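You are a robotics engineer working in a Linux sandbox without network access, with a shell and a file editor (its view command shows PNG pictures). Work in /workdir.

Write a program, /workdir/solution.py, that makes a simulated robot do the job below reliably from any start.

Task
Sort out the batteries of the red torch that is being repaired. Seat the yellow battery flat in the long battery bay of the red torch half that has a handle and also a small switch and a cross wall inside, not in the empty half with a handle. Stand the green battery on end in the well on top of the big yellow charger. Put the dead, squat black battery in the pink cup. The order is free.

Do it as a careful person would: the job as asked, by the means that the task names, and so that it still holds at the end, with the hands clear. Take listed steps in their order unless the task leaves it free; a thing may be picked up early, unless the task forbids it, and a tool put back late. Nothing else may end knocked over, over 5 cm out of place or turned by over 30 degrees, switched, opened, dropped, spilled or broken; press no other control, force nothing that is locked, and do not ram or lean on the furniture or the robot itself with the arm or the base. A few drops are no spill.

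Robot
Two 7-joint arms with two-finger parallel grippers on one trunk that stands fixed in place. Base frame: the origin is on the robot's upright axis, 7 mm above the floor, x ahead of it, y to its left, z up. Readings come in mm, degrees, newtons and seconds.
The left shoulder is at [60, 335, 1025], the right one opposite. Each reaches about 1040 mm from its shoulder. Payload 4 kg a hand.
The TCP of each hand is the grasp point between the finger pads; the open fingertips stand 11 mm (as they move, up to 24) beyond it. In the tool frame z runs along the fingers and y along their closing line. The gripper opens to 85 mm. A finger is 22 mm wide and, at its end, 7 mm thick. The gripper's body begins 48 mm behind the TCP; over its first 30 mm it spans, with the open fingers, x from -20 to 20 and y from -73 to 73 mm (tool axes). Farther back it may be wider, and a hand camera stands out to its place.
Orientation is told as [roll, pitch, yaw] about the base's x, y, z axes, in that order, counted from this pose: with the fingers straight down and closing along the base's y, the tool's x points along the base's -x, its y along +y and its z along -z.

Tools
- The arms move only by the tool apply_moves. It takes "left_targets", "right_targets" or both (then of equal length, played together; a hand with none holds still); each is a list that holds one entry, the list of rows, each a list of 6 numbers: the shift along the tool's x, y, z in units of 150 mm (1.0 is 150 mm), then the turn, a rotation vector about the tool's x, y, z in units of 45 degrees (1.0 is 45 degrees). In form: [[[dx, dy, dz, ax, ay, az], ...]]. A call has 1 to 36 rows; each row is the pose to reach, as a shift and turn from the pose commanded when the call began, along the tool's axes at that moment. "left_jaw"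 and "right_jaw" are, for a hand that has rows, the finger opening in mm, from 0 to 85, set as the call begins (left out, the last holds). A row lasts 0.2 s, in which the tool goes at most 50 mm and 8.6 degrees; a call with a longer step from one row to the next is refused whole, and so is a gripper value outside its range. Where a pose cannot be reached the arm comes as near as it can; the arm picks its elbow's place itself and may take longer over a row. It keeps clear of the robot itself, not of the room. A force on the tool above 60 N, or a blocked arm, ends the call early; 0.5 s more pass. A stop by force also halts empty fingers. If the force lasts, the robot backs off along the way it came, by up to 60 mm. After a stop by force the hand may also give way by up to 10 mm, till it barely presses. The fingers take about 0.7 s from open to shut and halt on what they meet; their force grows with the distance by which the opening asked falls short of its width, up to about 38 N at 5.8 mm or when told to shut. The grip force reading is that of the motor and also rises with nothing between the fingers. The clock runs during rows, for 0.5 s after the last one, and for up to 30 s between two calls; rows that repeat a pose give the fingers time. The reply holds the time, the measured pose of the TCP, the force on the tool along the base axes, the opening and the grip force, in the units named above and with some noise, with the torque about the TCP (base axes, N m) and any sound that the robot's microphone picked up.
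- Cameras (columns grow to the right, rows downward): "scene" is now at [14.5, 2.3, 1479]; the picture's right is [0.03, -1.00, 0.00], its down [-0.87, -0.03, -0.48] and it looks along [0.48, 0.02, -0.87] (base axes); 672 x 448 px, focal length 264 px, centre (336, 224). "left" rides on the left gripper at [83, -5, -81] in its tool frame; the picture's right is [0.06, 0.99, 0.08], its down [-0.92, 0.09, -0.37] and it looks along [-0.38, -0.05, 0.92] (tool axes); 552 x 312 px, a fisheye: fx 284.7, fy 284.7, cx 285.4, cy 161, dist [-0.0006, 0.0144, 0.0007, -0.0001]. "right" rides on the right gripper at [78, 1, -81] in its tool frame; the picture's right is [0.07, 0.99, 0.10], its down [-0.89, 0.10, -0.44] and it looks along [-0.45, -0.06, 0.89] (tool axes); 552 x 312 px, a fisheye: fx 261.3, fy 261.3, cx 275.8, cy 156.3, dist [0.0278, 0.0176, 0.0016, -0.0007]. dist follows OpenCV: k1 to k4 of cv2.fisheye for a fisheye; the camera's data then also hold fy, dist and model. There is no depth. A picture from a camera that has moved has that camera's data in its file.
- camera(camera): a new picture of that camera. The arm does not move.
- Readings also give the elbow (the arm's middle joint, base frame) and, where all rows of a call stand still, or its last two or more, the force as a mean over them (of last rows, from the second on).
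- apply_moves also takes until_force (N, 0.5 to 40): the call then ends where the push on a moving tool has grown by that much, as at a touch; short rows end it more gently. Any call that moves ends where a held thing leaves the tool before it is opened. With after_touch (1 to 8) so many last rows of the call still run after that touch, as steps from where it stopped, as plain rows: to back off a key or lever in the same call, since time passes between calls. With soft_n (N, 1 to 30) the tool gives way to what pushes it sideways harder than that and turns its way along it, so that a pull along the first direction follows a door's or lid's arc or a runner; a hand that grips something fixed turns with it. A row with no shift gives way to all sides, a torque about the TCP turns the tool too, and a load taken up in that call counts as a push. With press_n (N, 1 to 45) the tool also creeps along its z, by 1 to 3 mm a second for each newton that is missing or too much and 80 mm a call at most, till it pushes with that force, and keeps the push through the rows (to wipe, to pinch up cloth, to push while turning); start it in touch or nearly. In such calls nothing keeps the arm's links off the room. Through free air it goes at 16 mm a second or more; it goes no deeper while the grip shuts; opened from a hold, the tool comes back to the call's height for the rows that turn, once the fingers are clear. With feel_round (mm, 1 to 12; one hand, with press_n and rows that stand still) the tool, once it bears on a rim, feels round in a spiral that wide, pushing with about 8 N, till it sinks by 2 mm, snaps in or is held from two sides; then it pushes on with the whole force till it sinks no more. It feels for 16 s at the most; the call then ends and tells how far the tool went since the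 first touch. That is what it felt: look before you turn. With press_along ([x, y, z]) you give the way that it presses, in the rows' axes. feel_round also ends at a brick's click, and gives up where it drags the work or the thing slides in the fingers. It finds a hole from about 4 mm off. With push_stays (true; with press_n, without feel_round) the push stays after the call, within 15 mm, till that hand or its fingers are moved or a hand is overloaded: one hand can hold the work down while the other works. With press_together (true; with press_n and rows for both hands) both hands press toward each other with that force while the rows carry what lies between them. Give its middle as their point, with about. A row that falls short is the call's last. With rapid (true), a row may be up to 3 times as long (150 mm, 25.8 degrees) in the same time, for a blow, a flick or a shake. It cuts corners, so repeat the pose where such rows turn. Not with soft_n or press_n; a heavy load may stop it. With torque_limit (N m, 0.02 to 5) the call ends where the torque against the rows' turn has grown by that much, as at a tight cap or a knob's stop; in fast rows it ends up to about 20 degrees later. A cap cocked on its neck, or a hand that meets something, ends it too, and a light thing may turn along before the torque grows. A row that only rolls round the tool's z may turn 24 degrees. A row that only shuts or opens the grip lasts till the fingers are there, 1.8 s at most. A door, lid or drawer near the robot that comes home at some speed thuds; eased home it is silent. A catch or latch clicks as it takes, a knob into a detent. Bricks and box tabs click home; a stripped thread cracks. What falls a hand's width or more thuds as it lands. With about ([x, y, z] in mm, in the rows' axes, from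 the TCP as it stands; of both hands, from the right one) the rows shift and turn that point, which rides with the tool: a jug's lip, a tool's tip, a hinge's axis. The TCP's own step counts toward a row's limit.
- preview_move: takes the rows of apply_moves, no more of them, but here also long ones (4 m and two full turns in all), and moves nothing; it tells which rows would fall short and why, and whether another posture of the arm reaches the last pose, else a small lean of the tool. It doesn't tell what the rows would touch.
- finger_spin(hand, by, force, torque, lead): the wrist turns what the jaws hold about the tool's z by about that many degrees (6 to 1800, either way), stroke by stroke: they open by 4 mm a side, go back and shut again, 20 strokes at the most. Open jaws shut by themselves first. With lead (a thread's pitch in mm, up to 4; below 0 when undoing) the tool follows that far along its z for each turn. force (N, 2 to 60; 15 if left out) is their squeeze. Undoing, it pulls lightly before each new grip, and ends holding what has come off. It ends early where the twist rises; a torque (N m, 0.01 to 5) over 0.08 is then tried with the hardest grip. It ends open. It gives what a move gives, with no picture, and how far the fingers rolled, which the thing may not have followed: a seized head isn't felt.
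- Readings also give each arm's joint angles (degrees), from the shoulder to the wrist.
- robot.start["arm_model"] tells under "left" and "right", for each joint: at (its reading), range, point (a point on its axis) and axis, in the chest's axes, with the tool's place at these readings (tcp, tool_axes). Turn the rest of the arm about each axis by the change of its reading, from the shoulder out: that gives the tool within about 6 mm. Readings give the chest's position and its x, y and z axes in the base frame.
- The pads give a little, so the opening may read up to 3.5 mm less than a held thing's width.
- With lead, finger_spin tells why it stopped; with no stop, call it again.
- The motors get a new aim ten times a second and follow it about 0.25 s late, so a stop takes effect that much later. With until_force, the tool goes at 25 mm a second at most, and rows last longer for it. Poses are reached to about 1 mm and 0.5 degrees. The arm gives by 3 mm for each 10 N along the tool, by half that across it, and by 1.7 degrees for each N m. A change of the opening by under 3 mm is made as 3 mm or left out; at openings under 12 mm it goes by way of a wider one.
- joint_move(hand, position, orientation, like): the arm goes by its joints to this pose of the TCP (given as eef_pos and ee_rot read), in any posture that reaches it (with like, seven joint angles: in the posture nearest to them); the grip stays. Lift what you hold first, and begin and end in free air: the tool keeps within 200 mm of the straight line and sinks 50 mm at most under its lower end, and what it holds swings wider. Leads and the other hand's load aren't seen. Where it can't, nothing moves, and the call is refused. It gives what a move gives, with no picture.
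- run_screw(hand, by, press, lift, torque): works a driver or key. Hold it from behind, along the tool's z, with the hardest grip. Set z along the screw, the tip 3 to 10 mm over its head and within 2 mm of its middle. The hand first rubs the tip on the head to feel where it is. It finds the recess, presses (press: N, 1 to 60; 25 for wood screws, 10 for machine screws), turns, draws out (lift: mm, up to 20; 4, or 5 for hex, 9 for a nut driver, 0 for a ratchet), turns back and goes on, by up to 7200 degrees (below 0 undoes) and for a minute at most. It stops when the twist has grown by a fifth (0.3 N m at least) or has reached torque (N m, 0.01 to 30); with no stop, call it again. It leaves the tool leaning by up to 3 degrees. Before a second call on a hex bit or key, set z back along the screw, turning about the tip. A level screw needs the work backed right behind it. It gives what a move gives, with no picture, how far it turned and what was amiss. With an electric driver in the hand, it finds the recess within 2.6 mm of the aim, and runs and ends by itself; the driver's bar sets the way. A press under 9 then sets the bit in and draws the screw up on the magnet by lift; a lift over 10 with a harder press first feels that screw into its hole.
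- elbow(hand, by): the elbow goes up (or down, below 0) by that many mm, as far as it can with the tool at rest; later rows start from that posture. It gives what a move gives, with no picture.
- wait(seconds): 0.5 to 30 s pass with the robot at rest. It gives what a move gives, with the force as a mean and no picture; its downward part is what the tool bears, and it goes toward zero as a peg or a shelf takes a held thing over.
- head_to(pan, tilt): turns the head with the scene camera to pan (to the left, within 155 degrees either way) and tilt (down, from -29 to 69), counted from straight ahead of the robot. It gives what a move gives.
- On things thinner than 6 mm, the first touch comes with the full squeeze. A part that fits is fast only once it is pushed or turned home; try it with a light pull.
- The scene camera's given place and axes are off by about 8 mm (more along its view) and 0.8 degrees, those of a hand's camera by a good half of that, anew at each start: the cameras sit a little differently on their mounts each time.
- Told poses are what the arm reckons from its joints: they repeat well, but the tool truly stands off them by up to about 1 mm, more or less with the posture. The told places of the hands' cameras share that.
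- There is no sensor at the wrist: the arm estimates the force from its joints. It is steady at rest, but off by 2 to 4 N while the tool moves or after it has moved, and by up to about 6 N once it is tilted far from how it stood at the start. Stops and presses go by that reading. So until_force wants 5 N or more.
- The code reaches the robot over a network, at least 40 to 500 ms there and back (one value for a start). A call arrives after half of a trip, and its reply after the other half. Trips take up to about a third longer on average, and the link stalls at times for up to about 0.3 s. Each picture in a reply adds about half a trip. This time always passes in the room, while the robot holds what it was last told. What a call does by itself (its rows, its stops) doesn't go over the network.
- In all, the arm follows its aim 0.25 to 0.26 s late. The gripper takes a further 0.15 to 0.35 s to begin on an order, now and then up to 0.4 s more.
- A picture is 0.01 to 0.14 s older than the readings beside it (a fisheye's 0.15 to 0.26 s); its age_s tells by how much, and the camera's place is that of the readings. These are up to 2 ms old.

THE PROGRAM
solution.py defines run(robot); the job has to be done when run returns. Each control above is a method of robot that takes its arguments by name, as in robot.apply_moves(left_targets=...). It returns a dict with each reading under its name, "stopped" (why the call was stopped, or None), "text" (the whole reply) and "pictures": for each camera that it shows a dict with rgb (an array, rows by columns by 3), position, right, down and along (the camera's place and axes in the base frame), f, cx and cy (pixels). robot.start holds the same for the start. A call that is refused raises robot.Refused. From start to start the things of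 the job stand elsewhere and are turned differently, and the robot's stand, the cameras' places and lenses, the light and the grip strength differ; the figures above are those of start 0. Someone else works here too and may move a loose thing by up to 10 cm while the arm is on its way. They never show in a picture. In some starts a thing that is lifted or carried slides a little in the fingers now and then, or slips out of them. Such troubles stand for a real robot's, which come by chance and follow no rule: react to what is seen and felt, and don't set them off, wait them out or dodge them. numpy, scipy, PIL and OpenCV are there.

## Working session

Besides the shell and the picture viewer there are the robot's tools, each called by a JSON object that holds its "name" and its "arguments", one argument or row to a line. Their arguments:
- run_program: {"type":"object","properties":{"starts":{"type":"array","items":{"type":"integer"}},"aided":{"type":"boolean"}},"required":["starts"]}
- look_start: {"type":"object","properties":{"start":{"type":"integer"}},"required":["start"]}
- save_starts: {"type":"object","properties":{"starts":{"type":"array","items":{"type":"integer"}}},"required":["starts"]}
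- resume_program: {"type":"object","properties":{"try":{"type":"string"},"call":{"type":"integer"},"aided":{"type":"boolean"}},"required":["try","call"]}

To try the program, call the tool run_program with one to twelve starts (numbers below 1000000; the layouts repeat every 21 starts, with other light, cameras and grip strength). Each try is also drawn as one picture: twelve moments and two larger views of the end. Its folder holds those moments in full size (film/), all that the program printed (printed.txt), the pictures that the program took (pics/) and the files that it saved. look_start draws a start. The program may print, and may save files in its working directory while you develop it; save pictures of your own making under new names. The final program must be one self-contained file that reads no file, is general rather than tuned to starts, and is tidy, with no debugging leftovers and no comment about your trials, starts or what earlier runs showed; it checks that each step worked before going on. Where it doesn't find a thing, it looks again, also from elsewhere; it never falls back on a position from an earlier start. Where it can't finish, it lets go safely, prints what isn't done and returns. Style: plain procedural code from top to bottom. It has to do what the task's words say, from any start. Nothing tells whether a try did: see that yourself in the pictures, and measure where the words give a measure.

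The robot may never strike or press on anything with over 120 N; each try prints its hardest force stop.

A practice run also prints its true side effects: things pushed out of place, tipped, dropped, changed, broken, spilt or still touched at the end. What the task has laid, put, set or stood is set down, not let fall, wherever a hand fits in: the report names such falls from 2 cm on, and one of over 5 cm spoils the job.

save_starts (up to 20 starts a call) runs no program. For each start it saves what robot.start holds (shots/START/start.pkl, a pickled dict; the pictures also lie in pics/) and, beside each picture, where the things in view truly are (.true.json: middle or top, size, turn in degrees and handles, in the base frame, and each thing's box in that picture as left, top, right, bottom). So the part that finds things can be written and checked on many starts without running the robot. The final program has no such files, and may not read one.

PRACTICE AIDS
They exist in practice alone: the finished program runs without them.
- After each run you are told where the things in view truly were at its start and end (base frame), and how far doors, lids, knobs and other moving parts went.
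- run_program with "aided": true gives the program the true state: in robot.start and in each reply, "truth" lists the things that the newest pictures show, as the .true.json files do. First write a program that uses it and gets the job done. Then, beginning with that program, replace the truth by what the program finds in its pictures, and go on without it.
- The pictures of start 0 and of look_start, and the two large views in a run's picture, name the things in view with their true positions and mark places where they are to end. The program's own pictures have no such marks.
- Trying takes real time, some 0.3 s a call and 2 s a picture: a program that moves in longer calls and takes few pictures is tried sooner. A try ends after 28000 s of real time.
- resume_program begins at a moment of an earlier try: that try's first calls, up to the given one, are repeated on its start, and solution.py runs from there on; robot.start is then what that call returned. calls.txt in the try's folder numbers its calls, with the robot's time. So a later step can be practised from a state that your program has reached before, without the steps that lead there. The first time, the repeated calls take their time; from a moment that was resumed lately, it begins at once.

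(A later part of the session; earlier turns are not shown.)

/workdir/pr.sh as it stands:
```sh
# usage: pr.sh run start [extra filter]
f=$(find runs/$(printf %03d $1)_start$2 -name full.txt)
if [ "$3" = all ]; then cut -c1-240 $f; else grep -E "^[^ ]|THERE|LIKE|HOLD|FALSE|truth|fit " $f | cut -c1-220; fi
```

```bash
cd /workdir && ls && wc -l src/*.py && bash pr.sh 15 16 | head -150
```

```text
V003.pkl
base0.py
base1.py
cal003.pkl
dev.py
ed.py
hm.py
lg.py
m2.py
mk.sh
mont.py
pics
pr.sh
runs
shots
solution.py
src
start0
t1.py
t10.py
t11.py
t2.py
t3.py
t4.py
t5.py
t6.py
t7.py
t8.py
t9.py
tab.py
v
vis0.py
  449 src/a_vision.py
  401 src/b_motion.py
  392 src/c_job.py
    5 src/x_cal.py
   12 src/x_jm.py
   90 src/z_debug.py
 1349 total
CAL 758.0 (761, 3103) 761.04 [[3.58, -0.9, -5.08, -0.32, -0.16, -0.39], [3.74, 1.41, -3.19, -0.48, -0.12, -0.26]]
SEE charger [17, 18] [618.  712.3 761. ] (0.916, <[600.7 634.5 761. ] yaw-157.8 upz+ lean0.0>, 0.994)
SEE charger [19, 20] [600.7 634.5 761. ] (0.907, <[600.3 634.5 761. ] yaw-157.8 upz+ lean0.0>, 0.993)
INPLACE green battery False 
SEE green battery [21, 22] [582.1 361.7 776. ] (0.973, <[569.9 348.1 776. ] yaw15.0 upz+ lean0.0>, 1)
PLAN {cost:5.98, hand:left, grip:<[-34.2   0.   11.2] yaw0.0 upz- lean35.0>, width:44, goal:<[ 0.   0.  79.5] yaw0.0 upx- lean0.0>, name:green battery, target:charger, height:105}
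     truth 23 green b [570 349 776] 15 0; charger [599 635 792] -160 
   THERE green battery p23 True 78/80 80/80 76/80 79/80 78/80 d[ 0.1  0.4 -0.1] r0.1 <[570.  348.5 775.9] yaw15.1 upz+ lean0.0>
  mv c92 t179.2 go<cross l [537.  339.7 892.3] e[-0.   0.4 -7.5] 0.1 j[  -7   23  -17  128  103   20 -121] F[2.5, 1.8, -2.0] w19.6 FALSE stopped in row 6 (left hand): the held thing left the tool 
The green battery slipped out of the fingers.
SEE charger [24, 25] [600.3 634.5 761. ] (0.903, <[600.5 634.5 761. ] yaw-157.8 upz+ lean0.0>, 0.993)
INPLACE green battery False 
SEE green battery [26, 27] [570.3 349.1 873.8] (0.977, <[564.  347.5 776. ] yaw5.4 upz+ lean0.0>, 0.998)
PLAN {cost:7.35, hand:left, grip:<[-34.2   0.   11.2] yaw0.0 upz- lean35.0>, width:44, goal:<[ 0.   0.  79.5] yaw0.0 upx- lean0.0>, name:green battery, target:charger, height:105}
     truth 28 green b [564 349 776] 5 0; charger [599 635 792] -160 
   THERE green battery p28 True 78/80 78/80 78/80 78/80 78/80 d[ 0.1  0.3 -0.2] r0.0 <[564.  347.9 775.8] yaw5.4 upz+ lean0.0>
     truth 29 green b [601 635 908] -33 90; charger [599 635 792] -160 
   HOLD green battery p29 None 50/52 52/54 48/52 42/54 27/52 17/64 17/48 d[-0.3  0.3  1.2] r[ 0.  -0.3 -0.1] <[601.4 635.6 908.2] yaw-157.8 upx- lean0.5>
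   THERE charger p29 True 74/82 77/83 76/83 76/82 75/82 d[-1.   1.5  1.2] r-0.6 <[599.5 636.  762.3] yaw-158.4 upz+ lean0.0>
SEE charger [30, 31] [599.5 636.  762.3] (0.833, <[600.6 634.5 761. ] yaw-157.8 upz+ lean0.0>, 0.992)
   fit is_in_place green battery pics[30, 31] (<[594.5 631.8 838.4] yaw-158.2 upx- lean1.8>, 1, 49/60) d[-6.1 -2.7 -2.2] r[ 0.7 -1.6 -0.5]
INPLACE green battery True 
SEE torch [32, 33] [604.4 192.4 761. ] (0.824, <[596.5 187.6 761. ] yaw-83.0 upz+ lean0.0>, 1)
INPLACE yellow battery False 
SEE yellow battery [34, 35] [ 645.7 -169.1  776. ] (0.977, <[ 664.  -168.1  776. ] yaw-5.3 upz+ lean0.0>, 0.998)
PLAN {cost:10.6, hand:left, grip:<[-9.4  0.  26.2] yaw0.0 upz- lean25.0>, width:44, goal:<[ 0.  0. 20.] yaw0.0 upz+ lean0.0>, name:yellow battery, target:torch, height:135}
     truth 36 yellow  [ 664 -168  776] -5 0; torch b [597 189 766] -83 
   THERE yellow battery p36 True 80/80 80/80 80/80 80/80 80/80 d[-0.6 -1.6 -0.2] r-0.0 <[ 663.4 -169.7  775.9] yaw-5.3 upz+ lean0.0>
  mv c169 t333.9 cross<travel l [625.3  17.4 950.3] e[ 11.2 -23.7  -0.7] 7.1 j[28 44 -1 59 -2 63 12] F[1.4, 0.2, -0.1] w12.9 FALSE stopped (left hand): the held thing left the tool 
The yellow battery slipped out of the fingers.
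SEE torch [37, 38] [596.5 187.6 761. ] (0.84, <[596.3 187.3 761. ] yaw-82.9 upz+ lean0.0>, 1)
INPLACE yellow battery False 
SEE yellow battery [39, 40] [638.  -10.3 921.8] (0.18, <[625.7   0.3 925.3] yaw139.3 upz+ lean12.0>, 1)
SEE yellow battery [41, 42] [ 645.7 -169.1  776. ] (0.18, <[625.7   0.3 925.3] yaw139.3 upz+ lean12.0>, 1)
     truth 43 yellow  [ 414 -324   16] -104 180; torch b [597 189 766] -83 
SEE yellow battery [44, 45] [725.2 696.1 776. ] (0.382, <[670. 653. 783.] yaw-69.0 upy+ lean0.0>, 1)
SEE yellow battery [46, 47] [670. 653. 783.] (0.609, <[661.1 620.2 783. ] yaw22.1 upy+ lean0.0>, 1)
PLAN None
PLAN None
No hand can take the yellow battery where it lies.
SEE cup [48, 49] [ 658. -426.  761.] (0.959, <[ 676.7 -428.9  761. ] yaw-4.5 upz+ lean0.0>, 1)
INPLACE black battery False (0, 1, 0.634)
SEE black battery [50, 51] [ 604. -232.  778.] (0.829, <[ 614.1 -233.3  778. ] yaw-4.2 upz+ lean0.0>, 0.988)
PLAN None
PLAN {cost:10.8, hand:right, grip:<[ 8.2  0.  14.1] yaw0.0 upz- lean25.0>, width:47, goal:<[ 604.1 -203.3  784. ] yaw120.0 upx+ lean0.0>, name:black battery, target:None, height:50}
     truth 52 black b [ 616 -233  778] -94 0; heap s  [ 677 -429  765] -75 
   THERE black battery p52 True 52/80 54/80 48/80 53/80 54/80 d[-0.4  0.2  0.1] r0.1 <[ 613.7 -233.   778.2] yaw-4.1 upz+ lean0.0>
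     truth 53 black b [ 605 -204  811] -150 90; heap s  [ 677 -429  765] -75 
   HOLD black battery p53 None 31/38 25/39 21/21 24/42 8/24 0/15 8/13 d[ 2.   0.3 -1.2] r[ 0.  -0.9  0. ] <[ 604.  -203.   811.5] yaw120.0 upx+ lean0.7>
  mv c238 t453.7 lower<put_on_bench r [ 597.4 -191.1  786.7] e[0.7 0.5 6.3] 0.2 j[  46   67    3   81   63   74 -147] F[-0.8, 1.7, 0.6] w46.8 FALSE stopped in row 10 (right hand): TOUCH 
SEE cup [54, 55] [ 676.7 -428.9  761. ] (0.966, <[ 676.9 -428.7  761. ] yaw-0.9 upz+ lean0.0>, 0.996)
INPLACE black battery False (0, 1, 0.515)
SEE black battery [56, 57] [ 604.8 -202.8  787.4] (0.895, <[ 606.8 -203.5  784. ] yaw-59.8 upx+ lean0.0>, 1.01)
PLAN {cost:0.205, hand:right, grip:<[34.4  0.  -0. ] yaw-90.0 upy+ lean0.0>, width:34, goal:<[ 0.  0. 27.] yaw-90.0 upx+ lean0.0>, name:black battery, target:cup, height:110}
     truth 58 black b [ 606 -204  787] -150 90; heap s  [ 677 -429  765] -75 
   THERE black battery p58 True 56/80 50/80 54/80 54/80 54/80 d[-1.5 -0.4  0.6] r-0.2 <[ 605.3 -203.9  784.6] yaw-60.0 upx+ lean0.0>
  mv c263 t500.0 go<cross r [ 605.2 -204.   928.5] e[ -0.4  -0.2 -22.9] 0.2 j[12 40 -1 73  0 65 16] F[-1.0, -0.2, -0.2] w0.0 FALSE stopped in row 5 (right hand): the held thing left the tool 
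The black battery slipped out of the fingers.
SEE cup [59, 60] [ 676.9 -428.7  761. ] (0.971, <[ 676.9 -428.9  761. ] yaw-0.5 upz+ lean0.0>, 0.997)
INPLACE black battery False (0, 1, 0.514)
SEE black battery [61, 62] [ 605.  -204.2  871.1] (0.911, <[ 590.2 -203.9  784. ] yaw-47.8 upx+ lean0.0>, 1.02)
PLAN {cost:0.266, hand:right, grip:<[34.4  0.  -0. ] yaw-90.0 upy+ lean0.0>, width:34, goal:<[ 0.  0. 27.] yaw-90.0 upx+ lean0.0>, name:black battery, target:cup, height:110}
     truth 63 black b [ 591 -205  787] -138 94; heap s  [ 677 -429  765] -75 
   THERE black battery p63 True 43/80 45/80 43/80 41/80 43/80 d[-0.6 -0.8 -0.2] r-0.2 <[ 589.6 -204.7  783.8] yaw-48.0 upx+ lean0.0>
     truth 64 black b [ 678 -430  895] 180 93; heap s  [ 677 -429  765] -75 
   HOLD black battery p64 None 36/52 12/16 42/50 0/12 12/44 0/22 0/30 d[-3.2  1.8  3.4] r[ 0. 12. -0.] <[ 673.7 -431.2  889.8] yaw-90.4 upx+ lean11.9>
   THERE cup p64 True 24/25 24/25 24/25 24/25 24/25 d[ 0.  -0.3  0.5] r0.0 <[ 676.9 -429.3  761.6] yaw-0.5 upz+ lean0.0>
     truth 65 black b [ 594 -201  813] -138 92; heap s  [ 677 -429  765] -75 
   HOLD black battery p65 None 39/49 39/51 32/45 0/14 5/30 0/23 0/36 d[-0.3  0.1  0.1] r[ 0. -0. -0.] <[ 590.2 -205.5  808.7] yaw-47.8 upx+ lean0.1>
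  mv c297 t556.5 lower<put_on_bench r [ 596.7 -195.7  817.1] e[ 0.1 -0.   4.7] 0.3 j[16 53  0 66  5 71 22] F[-0.8, 1.0, 0.6] w33.9 FALSE stopped in row 10 (right hand): TOUCH 
SEE cup [66, 67] [ 676.9 -429.3  761.6] (0.968, <[ 676.8 -428.7  761. ] yaw-0.4 upz+ lean0.0>, 0.997)
INPLACE black battery False (0, 1, 0.512)
SEE black battery [68, 69] [ 589.7 -204.7  785.5] (0.905, <[ 590.6 -199.2  784. ] yaw-49.4 upx+ lean0.0>, 1.01)
PLAN {cost:0.254, hand:right, grip:<[34.4  0.  -0. ] yaw-90.0 upy+ lean0.0>, width:34, goal:<[ 0.  0. 27.] yaw-90.0 upx+ lean0.0>, name:black battery, target:cup, height:110}
     truth 70 black b [ 591 -200  787] -140 93; heap s  [ 677 -429  765] -75 
   THERE black battery p70 True 48/80 49/80 48/80 49/80 49/80 d[-0.1 -0.7 -0.5] r-0.4 <[ 590.5 -199.9  783.5] yaw-49.8 upx+ lean0.0>
  mv c321 t597.9 go<cross r [ 590.5 -200.   928.5] e[-0.2  0.1  0.1] 0.1 j[13 37  0 75  0 67 26] F[-0.7, 0.3, -0.1] w0.0 FALSE stopped in row 7 (right hand): the held thing left the tool [('heard', 'thud')]
The black battery slipped out of the fingers.
SEE cup [71, 72] [ 676.8 -428.7  761. ] (0.972, <[ 676.9 -428.8  761. ] yaw-0.4 upz+ lean0.0>, 0.997)
INPLACE black battery False (0, 1, 0.513)
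SEE black battery [73, 74] [ 590.4 -199.8  894.1] (0.393, <[674.  -77.1 784. ] yaw-156.5 upx+ lean0.0>, 1)
SEE black battery [75, 76] [674.  -77.1 784. ] (0.381, <[524.5 -16.1 784. ] yaw-172.2 upx+ lean0.0>, 1)
     truth 77 black b [ 799 -278   18] 114 180; heap s  [ 677 -429  765] -75 
REFUSED joint_move it found no way there; nothing moved
  mv c350 t639.2 go<swing l [876.6 503.2 923.4] e[-44.1   4.9  29.5] 1.7 j[-13  71   3   2  -5  89   5] F[-0.3, 1.4, -1.9] w85.1 FALSE  
  mv c350 t639.2 cross<travel l [876.6 503.2 923.4] e[-44.1   4.9  29.5] 1.7 j[-13  71   3   2  -5  89   5] F[-0.3, 1.4, -1.9] w85.1 FALSE  
REFUSED joint_move it found no way there; nothing moved
  mv c354 t642.6 go<swing l [890.  414.2 923.4] e[-44.9  69.2  21.7] 1.0 j[-11  72  11   2 -11  87   3] F[0.5, 0.2, -1.2] w85.1 FALSE  
  mv c354 t642.6 cross<travel l [890.  414.2 923.4] e[-44.9  69.2  21.7] 1.0 j[-11  72  11   2 -11  87   3] F[0.5, 0.2, -1.2] w85.1 FALSE  
SEE black battery [78, 79] [932. 466. 778.] (0.627, <[932.4 464.  784. ] yaw-149.8 upx+ lean0.0>, 1)
PLAN None
PLAN {cost:19.9, hand:left, grip:<[11.1  0.  12.1] yaw0.0 upz- lean45.0>, width:47, goal:<[932.4 524.  778. ] yaw180.0 upz+ lean0.0>, name:black battery, target:None, height:50}
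     truth 80 black b [ 799 -278   18] 114 180; heap s  [ 677 -429  765] -75 
   THERE black battery p80 True 26/50 26/50 26/50 26/50 25/50 d[-0.  -0.5 -0.1] r0.2 <[932.4 463.5 784. ] yaw-149.6 upx+ lean0.0>
SEE cup [81, 82] [ 676.9 -428.8  761. ] (0.966, <[ 676.8 -429.   761. ] yaw-0.3 upz+ lean0.0>, 0.998)
INPLACE black battery False (0, 1, 0.509)
REFUSED joint_move it found no way there; nothing moved
  mv c379 t697.7 go<swing l [877.1 500.9 923.4] e[-44.2   5.3  29.8] 1.9 j[-13  71   4   2  -5  89   5] F[0.9, 0.2, -0.9] w85.1 FALSE  
  mv c379 t697.7 cross<travel l [877.1 500.9 923.4] e[-44.2   5.3  29.8] 1.9 j[-13  71   4   2  -5  89   5] F[0.9, 0.2, -0.9] w85.1 FALSE  
REFUSED joint_move it found no way there; nothing moved
  mv c383 t701.5 go<swing l [890.2 411.8 923.4] e[-44.5  69.3  21.3] 1.2 j[-11  72   8   2  -8  87   3] F[-0.2, 1.8, -1.7] w85.1 FALSE  
  mv c383 t701.5 cross<travel l [890.2 411.8 923.4] e[-44.5  69.3  21.3] 1.2 j[-11  72   8   2  -8  87   3] F[-0.2, 1.8, -1.7] w85.1 FALSE  
SEE black battery [83, 84] [932.4 463.5 784. ] (0.668, <[944.5 448.2 784. ] yaw-152.9 upx+ lean0.0>, 1)
PLAN None
PLAN {cost:21.3, hand:left, grip:<[11.1 -0.  12.1] yaw180.0 upz- lean45.0>, width:47, goal:<[944.5 508.2 778. ] yaw-150.0 upz+ lean0.0>, name:black battery, target:None, height:50}
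     truth 85 black b [ 799 -278   18] 114 180; heap s  [ 677 -429  765] -75 
   THERE black battery p85 False 4/80 8/80 5/80 0/80 10/80 d[0. 0. 0.] r-0.0 <[944.5 448.2 784. ] yaw-152.9 upx+ lean0.0>
SEE cup [86, 87] [ 676.8 -429.   761. ] (0.966, <[ 676.9 -428.7  761. ] yaw0.0 upz+ lean0.0>, 0.997)
INPLACE black battery False (0, 1, 0.51)
REFUSED joint_move it found no way there; nothing moved
  mv c406 t753.0 go<swing l [890.  486.6 923.4] e[-55.9   5.7  33.9] 2.2 j[-12  71   8   1  -8  90   6] F[1.3, 1.4, 0.0] w85.1 FALSE  
  mv c406 t753.0 cross<travel l [890.  486.6 923.4] e[-55.9   5.7  33.9] 2.2 j[-12  71   8   1  -8  90   6] F[1.3, 1.4, 0.0] w85.1 FALSE  
REFUSED joint_move it found no way there; nothing moved
  mv c410 t756.6 go<swing l [901.4 397.4 923.4] e[-56.4  75.8  26. ] 1.8 j[-10  71  16   1 -16  88   4] F[0.1, 2.5, 0.0] w85.1 FALSE  
  mv c410 t756.6 cross<travel l [901.4 397.4 923.4] e[-56.4  75.8  26. ] 1.8 j[-10  71  16   1 -16  88   4] F[0.1, 2.5, 0.0] w85.1 FALSE  
SEE black battery [88, 89] [944.5 448.2 784. ] (0.629, <[945.1 446.6 784. ] yaw-152.9 upx+ lean0.0>, 1)
PLAN None
PLAN {cost:20.8, hand:left, grip:<[11.1 -0.  12.1] yaw180.0 upz- lean45.0>, width:47, goal:<[955.1 506.6 778. ] yaw-150.0 upz+ lean0.0>, name:black battery, target:None, height:50}
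     truth 90 black b [ 799 -278   18] 114 180; heap s  [ 677 -429  765] -75 
   THERE black battery p90 True 4/80 7/80 7/80 9/80 0/80 d[0. 0. 0.] r0.0 <[945.1 446.6 784. ] yaw-152.9 upx+ lean0.0>
SEE cup [91, 92] [ 676.9 -428.7  761. ] (0.964, <[ 676.7 -428.9  761. ] yaw-0.4 upz+ lean0.0>, 0.997)
INPLACE black battery False (0, 1, 0.506)
SEE charger [93, 94] [600.6 634.5 761. ] (0.844, <[600.4 634.7 761. ] yaw-157.8 upz+ lean0.0>, 0.993)
   fit is_in_place green battery pics[93, 94] (<[596.2 632.5 837.9] yaw-158.0 upx- lean4.2>, 1, 52/60) d[-1.2 -1.  -2.6] r[-0.  -0.2 -0.2]
INPLACE green battery True 
SEE torch [95, 96] [596.3 187.3 761. ] (0.843, <[596.4 187.3 761. ] yaw-82.9 upz+ lean0.0>, 1)
INPLACE yellow battery False 
SEE yellow battery [97, 98] [661.1 620.2 783. ] (0.653, <[664.4 624.7 783. ] yaw22.3 upy+ lean0.0>, 0.959)
PLAN None
PLAN None
No hand can take the yellow battery where it lies.
SEE cup [99, 100] [ 676.7 -428.9  761. ] (0.962, <[ 676.9 -428.8  761. ] yaw-0.5 upz+ lean0.0>, 0.997)
INPLACE black battery False (0, 1, 0.505)
REFUSED joint_move it found no way there; nothing moved
  mv c462 t861.9 go<swing l [890.5 485.1 923.4] e[-55.9   8.1  33.9] 1.7 j[-12  71   3   1  -5  89   5] F[-0.1, 2.4, -1.0] w85.1 FALSE  
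  mv c462 t861.9 cross<travel l [890.5 485.1 923.4] e[-55.9   8.1  33.9] 1.7 j[-12  71   3   1  -5  89   5] F[-0.1, 2.4, -1.0] w85.1 FALSE  
REFUSED joint_move it found no way there; nothing moved
  mv c466 t865.7 go<swing l [901.8 395.8 923.4] e[-56.2  77.1  26.8] 1.0 j[-10  71  12   1 -13  88   3] F[1.1, 1.7, -2.9] w85.1 FALSE  
  mv c466 t865.7 cross<travel l [901.8 395.8 923.4] e[-56.2  77.1  26.8] 1.0 j[-10  71  12   1 -13  88   3] F[1.1, 1.7, -2.9] w85.1 FALSE  
SEE black battery [101, 102] [945.1 446.6 784. ] (0.632, <[954.8 433.4 784. ] yaw-155.4 upx+ lean0.0>, 1)
PLAN None
PLAN {cost:20.3, hand:left, grip:<[11.1  0.  12.1] yaw0.0 upz- lean45.0>, width:47, goal:<[964.8 493.4 778. ] yaw180.0 upz+ lean0.0>, name:black battery, target:None, height:50}
     truth 103 black b [ 799 -278   18] 114 180; heap s  [ 677 -429  765] -75 
   THERE black battery p103 False 25/50 25/50 14/50 13/50 25/50 d[0. 0. 0.] r0.0 <[954.8 433.4 784. ] yaw-155.4 upx+ lean0.0>
SEE cup [104, 105] [ 676.9 -428.8  761. ] (0.966, <[ 677.  -428.8  761. ] yaw0.0 upz+ lean0.0>, 0.998)
INPLACE black battery False (0, 1, 0.511)
REFUSED joint_move it found no way there; nothing moved
  mv c488 t910.2 go<swing l [900.9 472.8 923.4] e[-68.1   8.4  37.3] 2.5 j[-11  70   3   2  -4  90   6] F[-1.4, 1.2, -0.9] w85.1 FALSE  
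  mv c488 t910.2 cross<travel l [900.9 472.8 923.4] e[-68.1   8.4  37.3] 2.5 j[-11  70   3   2  -4  90   6] F[-1.4, 1.2, -0.9] w85.1 FALSE  
REFUSED joint_move it found no way there; nothing moved
```

```bash
cd /workdir && cat src/c_job.py
```

```text
# ---------------------------------------------------------------- choosing grips and places

TARGETS = {"green battery": "charger", "yellow battery": "torch", "black battery": "cup"}
MOST_COST = 100  # a plan that costs more is not tried
BAY_PITCH = 13  # lifts the battery's front over the cross wall while its rear is in the bay


def up_axis(pose):
    """The index of the body axis nearest to the vertical, and its upward direction in the body frame."""
    index = int(np.argmax(abs(pose[2, :3])))
    return index, np.eye(3)[index] * np.sign(pose[2, index])


def final_poses(job, name, pose):
    """Where the battery may end, each with a cost that favours terminals toward the contacts."""
    index, up = up_axis(pose)
    if name == "green battery":
        return [(cost, shift(z=79.5) @ turn("z", yaw) @ turn("y", pitch))
                for pitch, cost in ((90, 0), (-90, 15)) for yaw in (0, 180)]
    if name == "yellow battery" and index == 2:
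        return [(cost, shift(z=20) @ turn("z", yaw) @ turn("x", 0 if up[2] > 0 else 180))
                for yaw, cost in ((0, 0), (180, 15))]
    if name == "black battery" and index != 2:
        return [(0, shift(z=27) @ turn("z", yaw) @ upright_on(up)) for yaw in range(0, 360, 30)]
    return []


def upright_on(up):
    """A turn that points this body direction upward."""
    pose = np.eye(4)
    pose[:3, :3] = np.roll(up, 1), np.cross(up, np.roll(up, 1)), up
    return pose


def interim_poses(job, name, pose):
    """Bare places close by where the battery can be set on another face, to be gripped anew."""
    half = SHAPES[name]["half"]
    index = 2 if up_axis(pose)[0] == 0 else 0
    rest = shift(z=half[index]) @ upright_on(np.eye(3)[index])
    options = []
    for x, y, yaw in itertools.product(*[(-60, -30, -10, 0, 10, 30, 60)] * 2, range(0, 360, 30)):
        goal = shift(pose[0, 3] + x, pose[1, 3] + y, job["bench"]) @ turn("z", yaw) @ rest
        foot = patch(goal, -half - 7, half + 7)
        foot = foot[foot[:, 2] < job["bench"] - 6] + (0, 0, 7)
        own = (abs(carry(inv(pose), foot + (0, 0, 10))) < half + 3).all(1)
        bare = np.max([resample(likeness(pic, "bench"), project(pic, foot)[None])[0] for pic in job["views"][name]], 0)
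        cost = 25 * np.mean((1 - bare) * ~own) + np.hypot(x, y) / 30 + max(0, 45 - on_bench(job, goal[:, 3])) / 3
        options.append((cost + crowding(job, foot + (0, 0, 10), name) / 5, yaw, goal))
    options.sort(key=lambda option: option[0])
    return [(cost, goal) for yaw in range(0, 360, 30) for cost, _, goal in [o for o in options if o[1] == yaw][:3]]


def grips(name, pose, goal):
    """Tool poses in the battery's frame from which it can be both taken up and put down, with cost and width."""
    half = SHAPES[name]["half"]
    (first, up), (second, later_up) = up_axis(pose), up_axis(goal)
    if up @ later_up < 0:
        return
    for closing, side in itertools.product({1, 2} - {first, second}, (1, -1)):
        frame = np.eye(4)
        frame[:3, 1], frame[:3, 2] = side * np.eye(3)[closing], up
        frame[:3, 0] = np.cross(frame[:3, 1], up)
        if first != second:
            corner = shift(*(up + later_up) * (half - (19, 13, 12)))
            for lean in range(15, 76, 5):
                tilt = turn("y", lean * (later_up @ frame[:3, 0]))
                grip = corner @ frame @ tilt @ UPRIGHT @ shift(z=-10)
                end_on = name != "black battery" and grip[0, 0] * grip[0, 3] > 0  # the camera would see just the end
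                yield (lean / 15 - 3) ** 2 + 30 * end_on, grip, 2 * half[closing]
        else:
            depth = {"yellow battery": 13.5, "black battery": 12, "green battery": 28}[name]
            for tilt in [0] if name == "black battery" else range(-35, 26, 5):
                tips = up * (half[first] - depth + 11 * np.sin(np.radians(abs(tilt))))
                grip = shift(*tips) @ frame @ turn("y", tilt) @ UPRIGHT @ shift(z=-fingertip(2 * half[closing]))
                yield (tilt / 15) ** 2 + (frame[0, 0] < -0.5), grip, 2 * half[closing]


def tipped(ahead, lift, pitch):
    """In the torch's frame, a move of the seated battery's lower rear edge and a turn that raises its front."""
    return shift(ahead - 47.5, 0, lift + 5) @ turn("y", -pitch) @ shift(47.5, 0, -5)


def awkwardness(job, hand, tool, rise, opening, name):
    """A cost for coming down to a tool pose, from the arm's limits, the things around and earlier failures."""
    local = hand_points(opening)
    points = carry(tool, local)
    headroom = points[local[:, 2] < -40, 2].min() - job["bench"]
    return (strain(hand, tool, rise)[0] + crowding(job, points, name) + max(0, 28 - headroom) / 4
            + sum(max(0, 40 - sum(apart(tool, blocked))) / 2 for blocked in job["blocked"]))


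def choose_plan(job, name, target):
    """The cheapest hand, grip and goal; with no target the goal is on the bench."""
    pose = job["things"][name]["pose"]
    base = job["things"][target]["pose"] if target else np.eye(4)
    height = {"torch": TRAVEL_HEIGHT, "charger": 105, "cup": 110}.get(target, 50)
    ends = {"torch": [(shift(z=8), height), (tipped(0, 8, BAY_PITCH), 25)], "cup": [(shift(z=60), height)]}
    best = {"cost": MOST_COST}
    for goal_cost, goal in (final_poses if target else interim_poses)(job, name, pose):
        stations = [(pose, height)] + [(base @ end @ goal, rise) for end, rise in ends.get(target, [(shift(), height)])]
        for (grip_cost, grip, width), hand in itertools.product(grips(name, pose, goal), HANDS):
            if target == "cup" and width > 40:  # jaws that wide jam in the cup
                continue
            cost = goal_cost + grip_cost
            for station, rise in stations:
                if cost < best["cost"]:
                    cost += awkwardness(job, hand, station @ grip, rise, width + 10, name)
            if cost < best["cost"]:
                best = {"cost": cost, "hand": hand, "grip": grip, "width": width, "goal": goal}
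    return dict(best, name=name, target=target, height=height) if "hand" in best else None


# ---------------------------------------------------------------- taking up and putting down

def still_there(job, pic, name):
    """Checks a thing's pose against a picture from close by and corrects it. False if it seems to have been moved."""
    thing, best = job["things"][name], (0.0, None)
    for x, y in ((0, 0), (4, 0), (-4, 0), (0, 4), (0, -4)):
        pose, _, hits = fit_edges([pic], name, shift(x, y) @ thing["pose"], [2, 2, 1, 0, 0, 1, 0],
                                  scale=thing["scale"])
        if share_of(hits) > best[0] + 0.05 and max(apart(pose, thing["pose"])) < 8:
            best = share_of(hits), pose
    if best[0] > 0.5:
        remember(job, name, best[1], thing["scale"])
        return True
    doubted, job["doubted"][name] = job["doubted"].get(name), thing["pose"]
    return doubted is not None and apart(doubted, thing["pose"])[0] < 4  # it has since been found there again


def holds(job, plan):
    """True while the jaws stand at the battery's width; a lost one is next sought under the hand."""
    hand = plan["hand"]
    if hand in job["held"] and job["reply"]["stopped"]:
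        job["reply"] = job["robot"].wait(seconds=0.5)
    if hand in job["held"] and abs(opening_of(job, hand) - plan["width"]) > 5:
        print(f"The {plan['name']} slipped out of the fingers.")
        remember(job, plan["name"], tool_pose(job, hand) @ job["held"].pop(hand)[1], 1.0)
    return hand in job["held"]


def measure_hold(job, plan, pic):
    """Finds how the battery now sits between the fingers, where it may have slid or swung."""
    name, hold = job["held"][plan["hand"]]
    tool, pads = tool_pose(job, plan["hand"]), shift(z=12)
    freedom = [5, 2, 5, 0.3, 1 if name == "black battery" else 5, 0.3, 0]
    best = 0, hold
    for drop, angle in itertools.product((0, 6), (0, -12, 12, -25, 25, -45, 45)):
        start = shift(z=-drop) @ tool @ pads @ turn("y", angle) @ inv(pads) @ hold
        pose, _, hits = fit_edges([pic], name, start, freedom, tool[:3, :3], job["things"][name]["scale"], search=12)
        distance, angle = apart(pose, tool @ hold)
        merit = (hits.sum() - 0.5 * (~hits).sum()) * (1 - distance / 150 - angle / 150)
        if merit > best[0] and (abs(carry(inv(pose) @ tool, (0, 0, 12))) < SHAPES[name]["half"] + 10).all():
            best = merit, inv(tool) @ pose
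    job["held"][plan["hand"]] = name, best[1]


def take_up(job, plan):
    name, hand, grip = plan["name"], plan["hand"], plan["grip"]
    tool = job["things"][name]["pose"] @ grip
    top = carry(job["things"][name]["pose"], corners(*SHAPES[name]["bounds"]))[:, 2].max()
    if travel(job, hand, raised(tool, hand_points(plan["width"]), top + 25), jaw=plan["width"] + 14):
        if not still_there(job, take_picture(job, hand), name):
            return False
        tool = job["things"][name]["pose"] @ grip
        if lower(job, hand, tool, 8) or apart(tool, tool_pose(job, hand))[0] < 3:
            set_jaw(job, hand, 0)
            if abs(opening_of(job, hand) - plan["width"]) < 4:
                job["held"][hand] = name, inv(grip)
                job["taken from"] = job["things"][name]["pose"]
                return True
            set_jaw(job, hand, plan["width"] + 14)
    job["blocked"].append(tool)
    return False


def tool_for(job, plan, pose):
    """The tool pose that brings the held battery to this pose."""
    return pose @ inv(job["held"][plan["hand"]][1])


def goal_of(job, plan):
    return job["things"][plan["target"]]["pose"] @ plan["goal"] if plan["target"] else plan["goal"]


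def bring_over(job, plan, lift):
    """Carries the battery to this height over its goal, checking there how it sits and where the goal is."""
    hand, target = plan["hand"], plan["target"]
    for _ in range(4):
        arrived = travel(job, hand, tool_for(job, plan, shift(z=lift) @ goal_of(job, plan)), plan["height"])
        if not holds(job, plan) or not arrived:
            return False
        pic = take_picture(job, hand)
        measure_hold(job, plan, pic)
        hide_load(job, hand, pic)
        there = target is None or still_there(job, pic, target)
        if not there and not (locate(job, target) and holds(job, plan)):
            return False
        tool = tool_for(job, plan, shift(z=lift) @ goal_of(job, plan))
        if awkwardness(job, hand, tool, 0, plan["width"], plan["name"]) > MOST_COST:
            return False
        if there:
            return go(job, hand, tool) and holds(job, plan)
    return False


def height_left(job, plan):
    """How far the held battery is still above its goal."""
    return (tool_pose(job, plan["hand"]) @ job["held"][plan["hand"]][1])[2, 3] - goal_of(job, plan)[2, 3]


def let_go(job, plan, wider):
    hand = plan["hand"]
    set_jaw(job, hand, opening_of(job, hand) + wider)
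    name, hold = job["held"].pop(hand)
    remember(job, name, tool_pose(job, hand) @ hold, job["things"][name]["scale"])


def put_on_bench(job, plan):
    if bring_over(job, plan, 25):
        lower(job, plan["hand"], tool_for(job, plan, shift(z=-3) @ goal_of(job, plan)), 6)
    if not holds(job, plan):
        return False
    if apart(tool_pose(job, plan["hand"]), tool_for(job, plan, goal_of(job, plan)))[0] > 12:
        job["blocked"].append(tool_for(job, plan, goal_of(job, plan)))
        return False
    let_go(job, plan, 14)
    return True


def put_in_well(job, plan):
    hand = plan["hand"]
    for _ in range(3):
        if not bring_over(job, plan, 68):
            return False
        lower(job, hand, tool_for(job, plan, shift(z=-3) @ goal_of(job, plan)), 7)
        if not holds(job, plan):
            return False
        if height_left(job, plan) < 12:
            let_go(job, plan, 16)
            return go(job, hand, shift(z=15) @ job["aim"][hand] @ shift(z=-35))
        go(job, hand, shift(z=68 - height_left(job, plan)) @ job["aim"][hand], 10)
    return False


def put_in_cup(job, plan):
    """Lowers the battery as far as the fingers fit into the cup, and narrows them before they come out."""
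    hand = plan["hand"]
    for _ in range(3):
        if not bring_over(job, plan, 105):
            return False
        tool = tool_for(job, plan, goal_of(job, plan))
        rim = job["bench"] + 90 * job["things"]["cup"]["scale"]
        tool[2, 3] = max(tool[2, 3], rim - 34 + fingertip(plan["width"]))
        lower(job, hand, tool, 6)
        if not holds(job, plan):
            return False
        if height_left(job, plan) < 35:
            let_go(job, plan, 3.5)
            go(job, hand, shift(z=5) @ job["aim"][hand], 5)
            set_jaw(job, hand, 20)
            if opening_of(job, hand) > 26:
                set_jaw(job, hand, plan["width"] + 5)
            return go(job, hand, shift(z=50) @ job["aim"][hand], 10)
        go(job, hand, shift(z=105 - height_left(job, plan)) @ job["aim"][hand], 10)
    return False


def put_in_bay(job, plan):
    """Sets the rear end in ahead of the low rib, draws it back to the rib, then lowers the front and presses."""
    hand = plan["hand"]
    for offset in (0, -2, 2):
        if not bring_over(job, plan, 40):
            return False
        torch = job["things"]["torch"]["pose"] @ shift(offset)
        steps = (3.5, 28, BAY_PITCH), (3.5, 2.5, BAY_PITCH), (-2, 2.5, BAY_PITCH), (-2, 2, 0)
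        above, ahead, back, level = (tool_for(job, plan, torch @ tipped(*step) @ plan["goal"]) for step in steps)
        if go(job, hand, above) and lower(job, hand, ahead, 6) and go(job, hand, back, 2):
            lower(job, hand, level, 6)
        if not holds(job, plan):
            return False
        if height_left(job, plan) < 9:
            go(job, hand, shift(z=1.5) @ job["aim"][hand])
            let_go(job, plan, 8)
            go(job, hand, shift(z=35) @ job["aim"][hand], 10)
            return press_home(job, hand)
        go(job, hand, shift(z=25) @ job["aim"][hand], 10)
    return False


def press_home(job, hand):
    """Presses the yellow battery down between rib and contact springs with the shut fingers."""
    set_jaw(job, hand, 0)
    tips = carry(job["aim"][hand], [(-11, 0, fingertip(0)), (11, 0, fingertip(0))])
    spot = carry(job["things"]["torch"]["pose"], (15, 0, 35))
    touch = shift(*(spot - (*tips.mean(0)[:2], tips[:, 2].min()))) @ job["aim"][hand]
    go(job, hand, shift(z=18) @ touch)
    lower(job, hand, shift(z=-7) @ touch, 15)
    return go(job, hand, shift(z=30) @ touch)


def put_back(job, plan):
    """Sets a battery that is still in the hand down where it was taken from."""
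    if holds(job, plan):
        hand, back = plan["hand"], dict(plan, target=None, goal=job["taken from"])
        if not put_on_bench(job, back) and holds(job, back):
            lower(job, hand, shift(z=-height_left(job, back) - 3) @ job["aim"][hand], 6)
            let_go(job, back, 14)


# ---------------------------------------------------------------- the job

def sits_right(job, name, pose):
    """Whether a battery in this pose lies flat in the bay, stands in the well or is in the cup."""
    local = abs(job["things"][TARGETS[name]]["inverse"] @ pose)
    x, y, z = local[:3, 3]
    if name == "yellow battery":
        return x < 4 and y < 6 and abs(z - 20) < 2.5 and local[2, 2] > np.cos(np.radians(3)) and local[0, 0] > 0.98
    if name == "green battery":
        return x < 9 and y < 9 and abs(z - 79.5) < 6 and local[2, 0] > np.cos(np.radians(12))
    return np.hypot(x, y) < 25 and z < 45


def is_in_place(job, name):
    """Judges from the latest views of its target whether a battery is where it belongs."""
    target = TARGETS[name]
    pics, base = job["views"][target], job["things"][target]["pose"]
    if target == "cup":
        return colour_at(pics, "black", patch(base, (-10, -10, 36), (10, 10, 36))) > 0.5
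    if target == "torch":
        plays, freedom, rim = [shift(y=y) for y in (0, 3, -3)], [3, 3, 5, 6, 6, 4, 0], 28
    else:
        plays = [shift(0, y, 32) @ turn("y", lean) @ shift(z=-32) for y in (0, 3, -3) for lean in (0, 4, -4, 7, -7)]
        freedom, rim = [4, 4, 8, 2, 2, 8, 0], 80
    for play, (_, goal) in itertools.product(plays, final_poses(job, name, np.eye(4))):
        pose, _, hits = fit_edges(pics, name, base @ play @ goal, freedom, above=job["bench"] + rim)
        if share_of(hits) > 0.6 and sits_right(job, name, pose):
            remember(job, name, pose, 1.0)
            return True
    return False


def sort_battery(job, name):
    """Looks, plans, takes up and puts down, again and again till the battery is seen in its place."""
    target = TARGETS[name]
    put = {"charger": put_in_well, "cup": put_in_cup, "torch": put_in_bay, None: put_on_bench}
    for attempts_left in range(7, -1, -1):
        if not locate(job, target):
            print(f"The {target} is not to be found.")
            return False
        if is_in_place(job, name):
            return True
        if not attempts_left:
            break
        if not locate(job, name):
            print(f"The {name} is not to be found.")
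            return False
        if sits_right(job, name, job["things"][name]["pose"]):
            return True
        map_clutter(job, job["survey"] + job["views"][target] + job["views"][name])
        plan = choose_plan(job, name, target) or choose_plan(job, name, None)
        if plan is None:
            print(f"No hand can take the {name} where it lies.")
            return False
        try:
            if take_up(job, plan):
                put[plan["target"]](job, plan)
        finally:
            put_back(job, plan)
    return False


def run(robot):
    job = {"robot": robot, "reply": robot.start, "bench": 760.0, "things": {}, "views": {}, "held": {},
           "doubted": {}, "blocked": [], "at work": set(HANDS),
           "fix": {camera: np.zeros(6) for camera in (*HANDS, "scene")}}
    job["aim"] = {hand: tool_pose(job, hand) for hand in HANDS}
    done = dict.fromkeys(TARGETS, False)
    try:
        job["scene"] = view_scene(job)
        if calibrate(job):
            for name in 2 * list(TARGETS):  # the second round makes sure that all is still in place
                done[name] = sort_battery(job, name)
        else:
            print("The bench was not recognised.")
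        for hand in sorted(job["at work"]):
            park(job, hand)
    except robot.Refused as refusal:
        print("The robot refused a move:", refusal)
    for name, target in TARGETS.items():
        print("Done:" if done[name] else "Not done:", f"the {name} into the {target}.")
```

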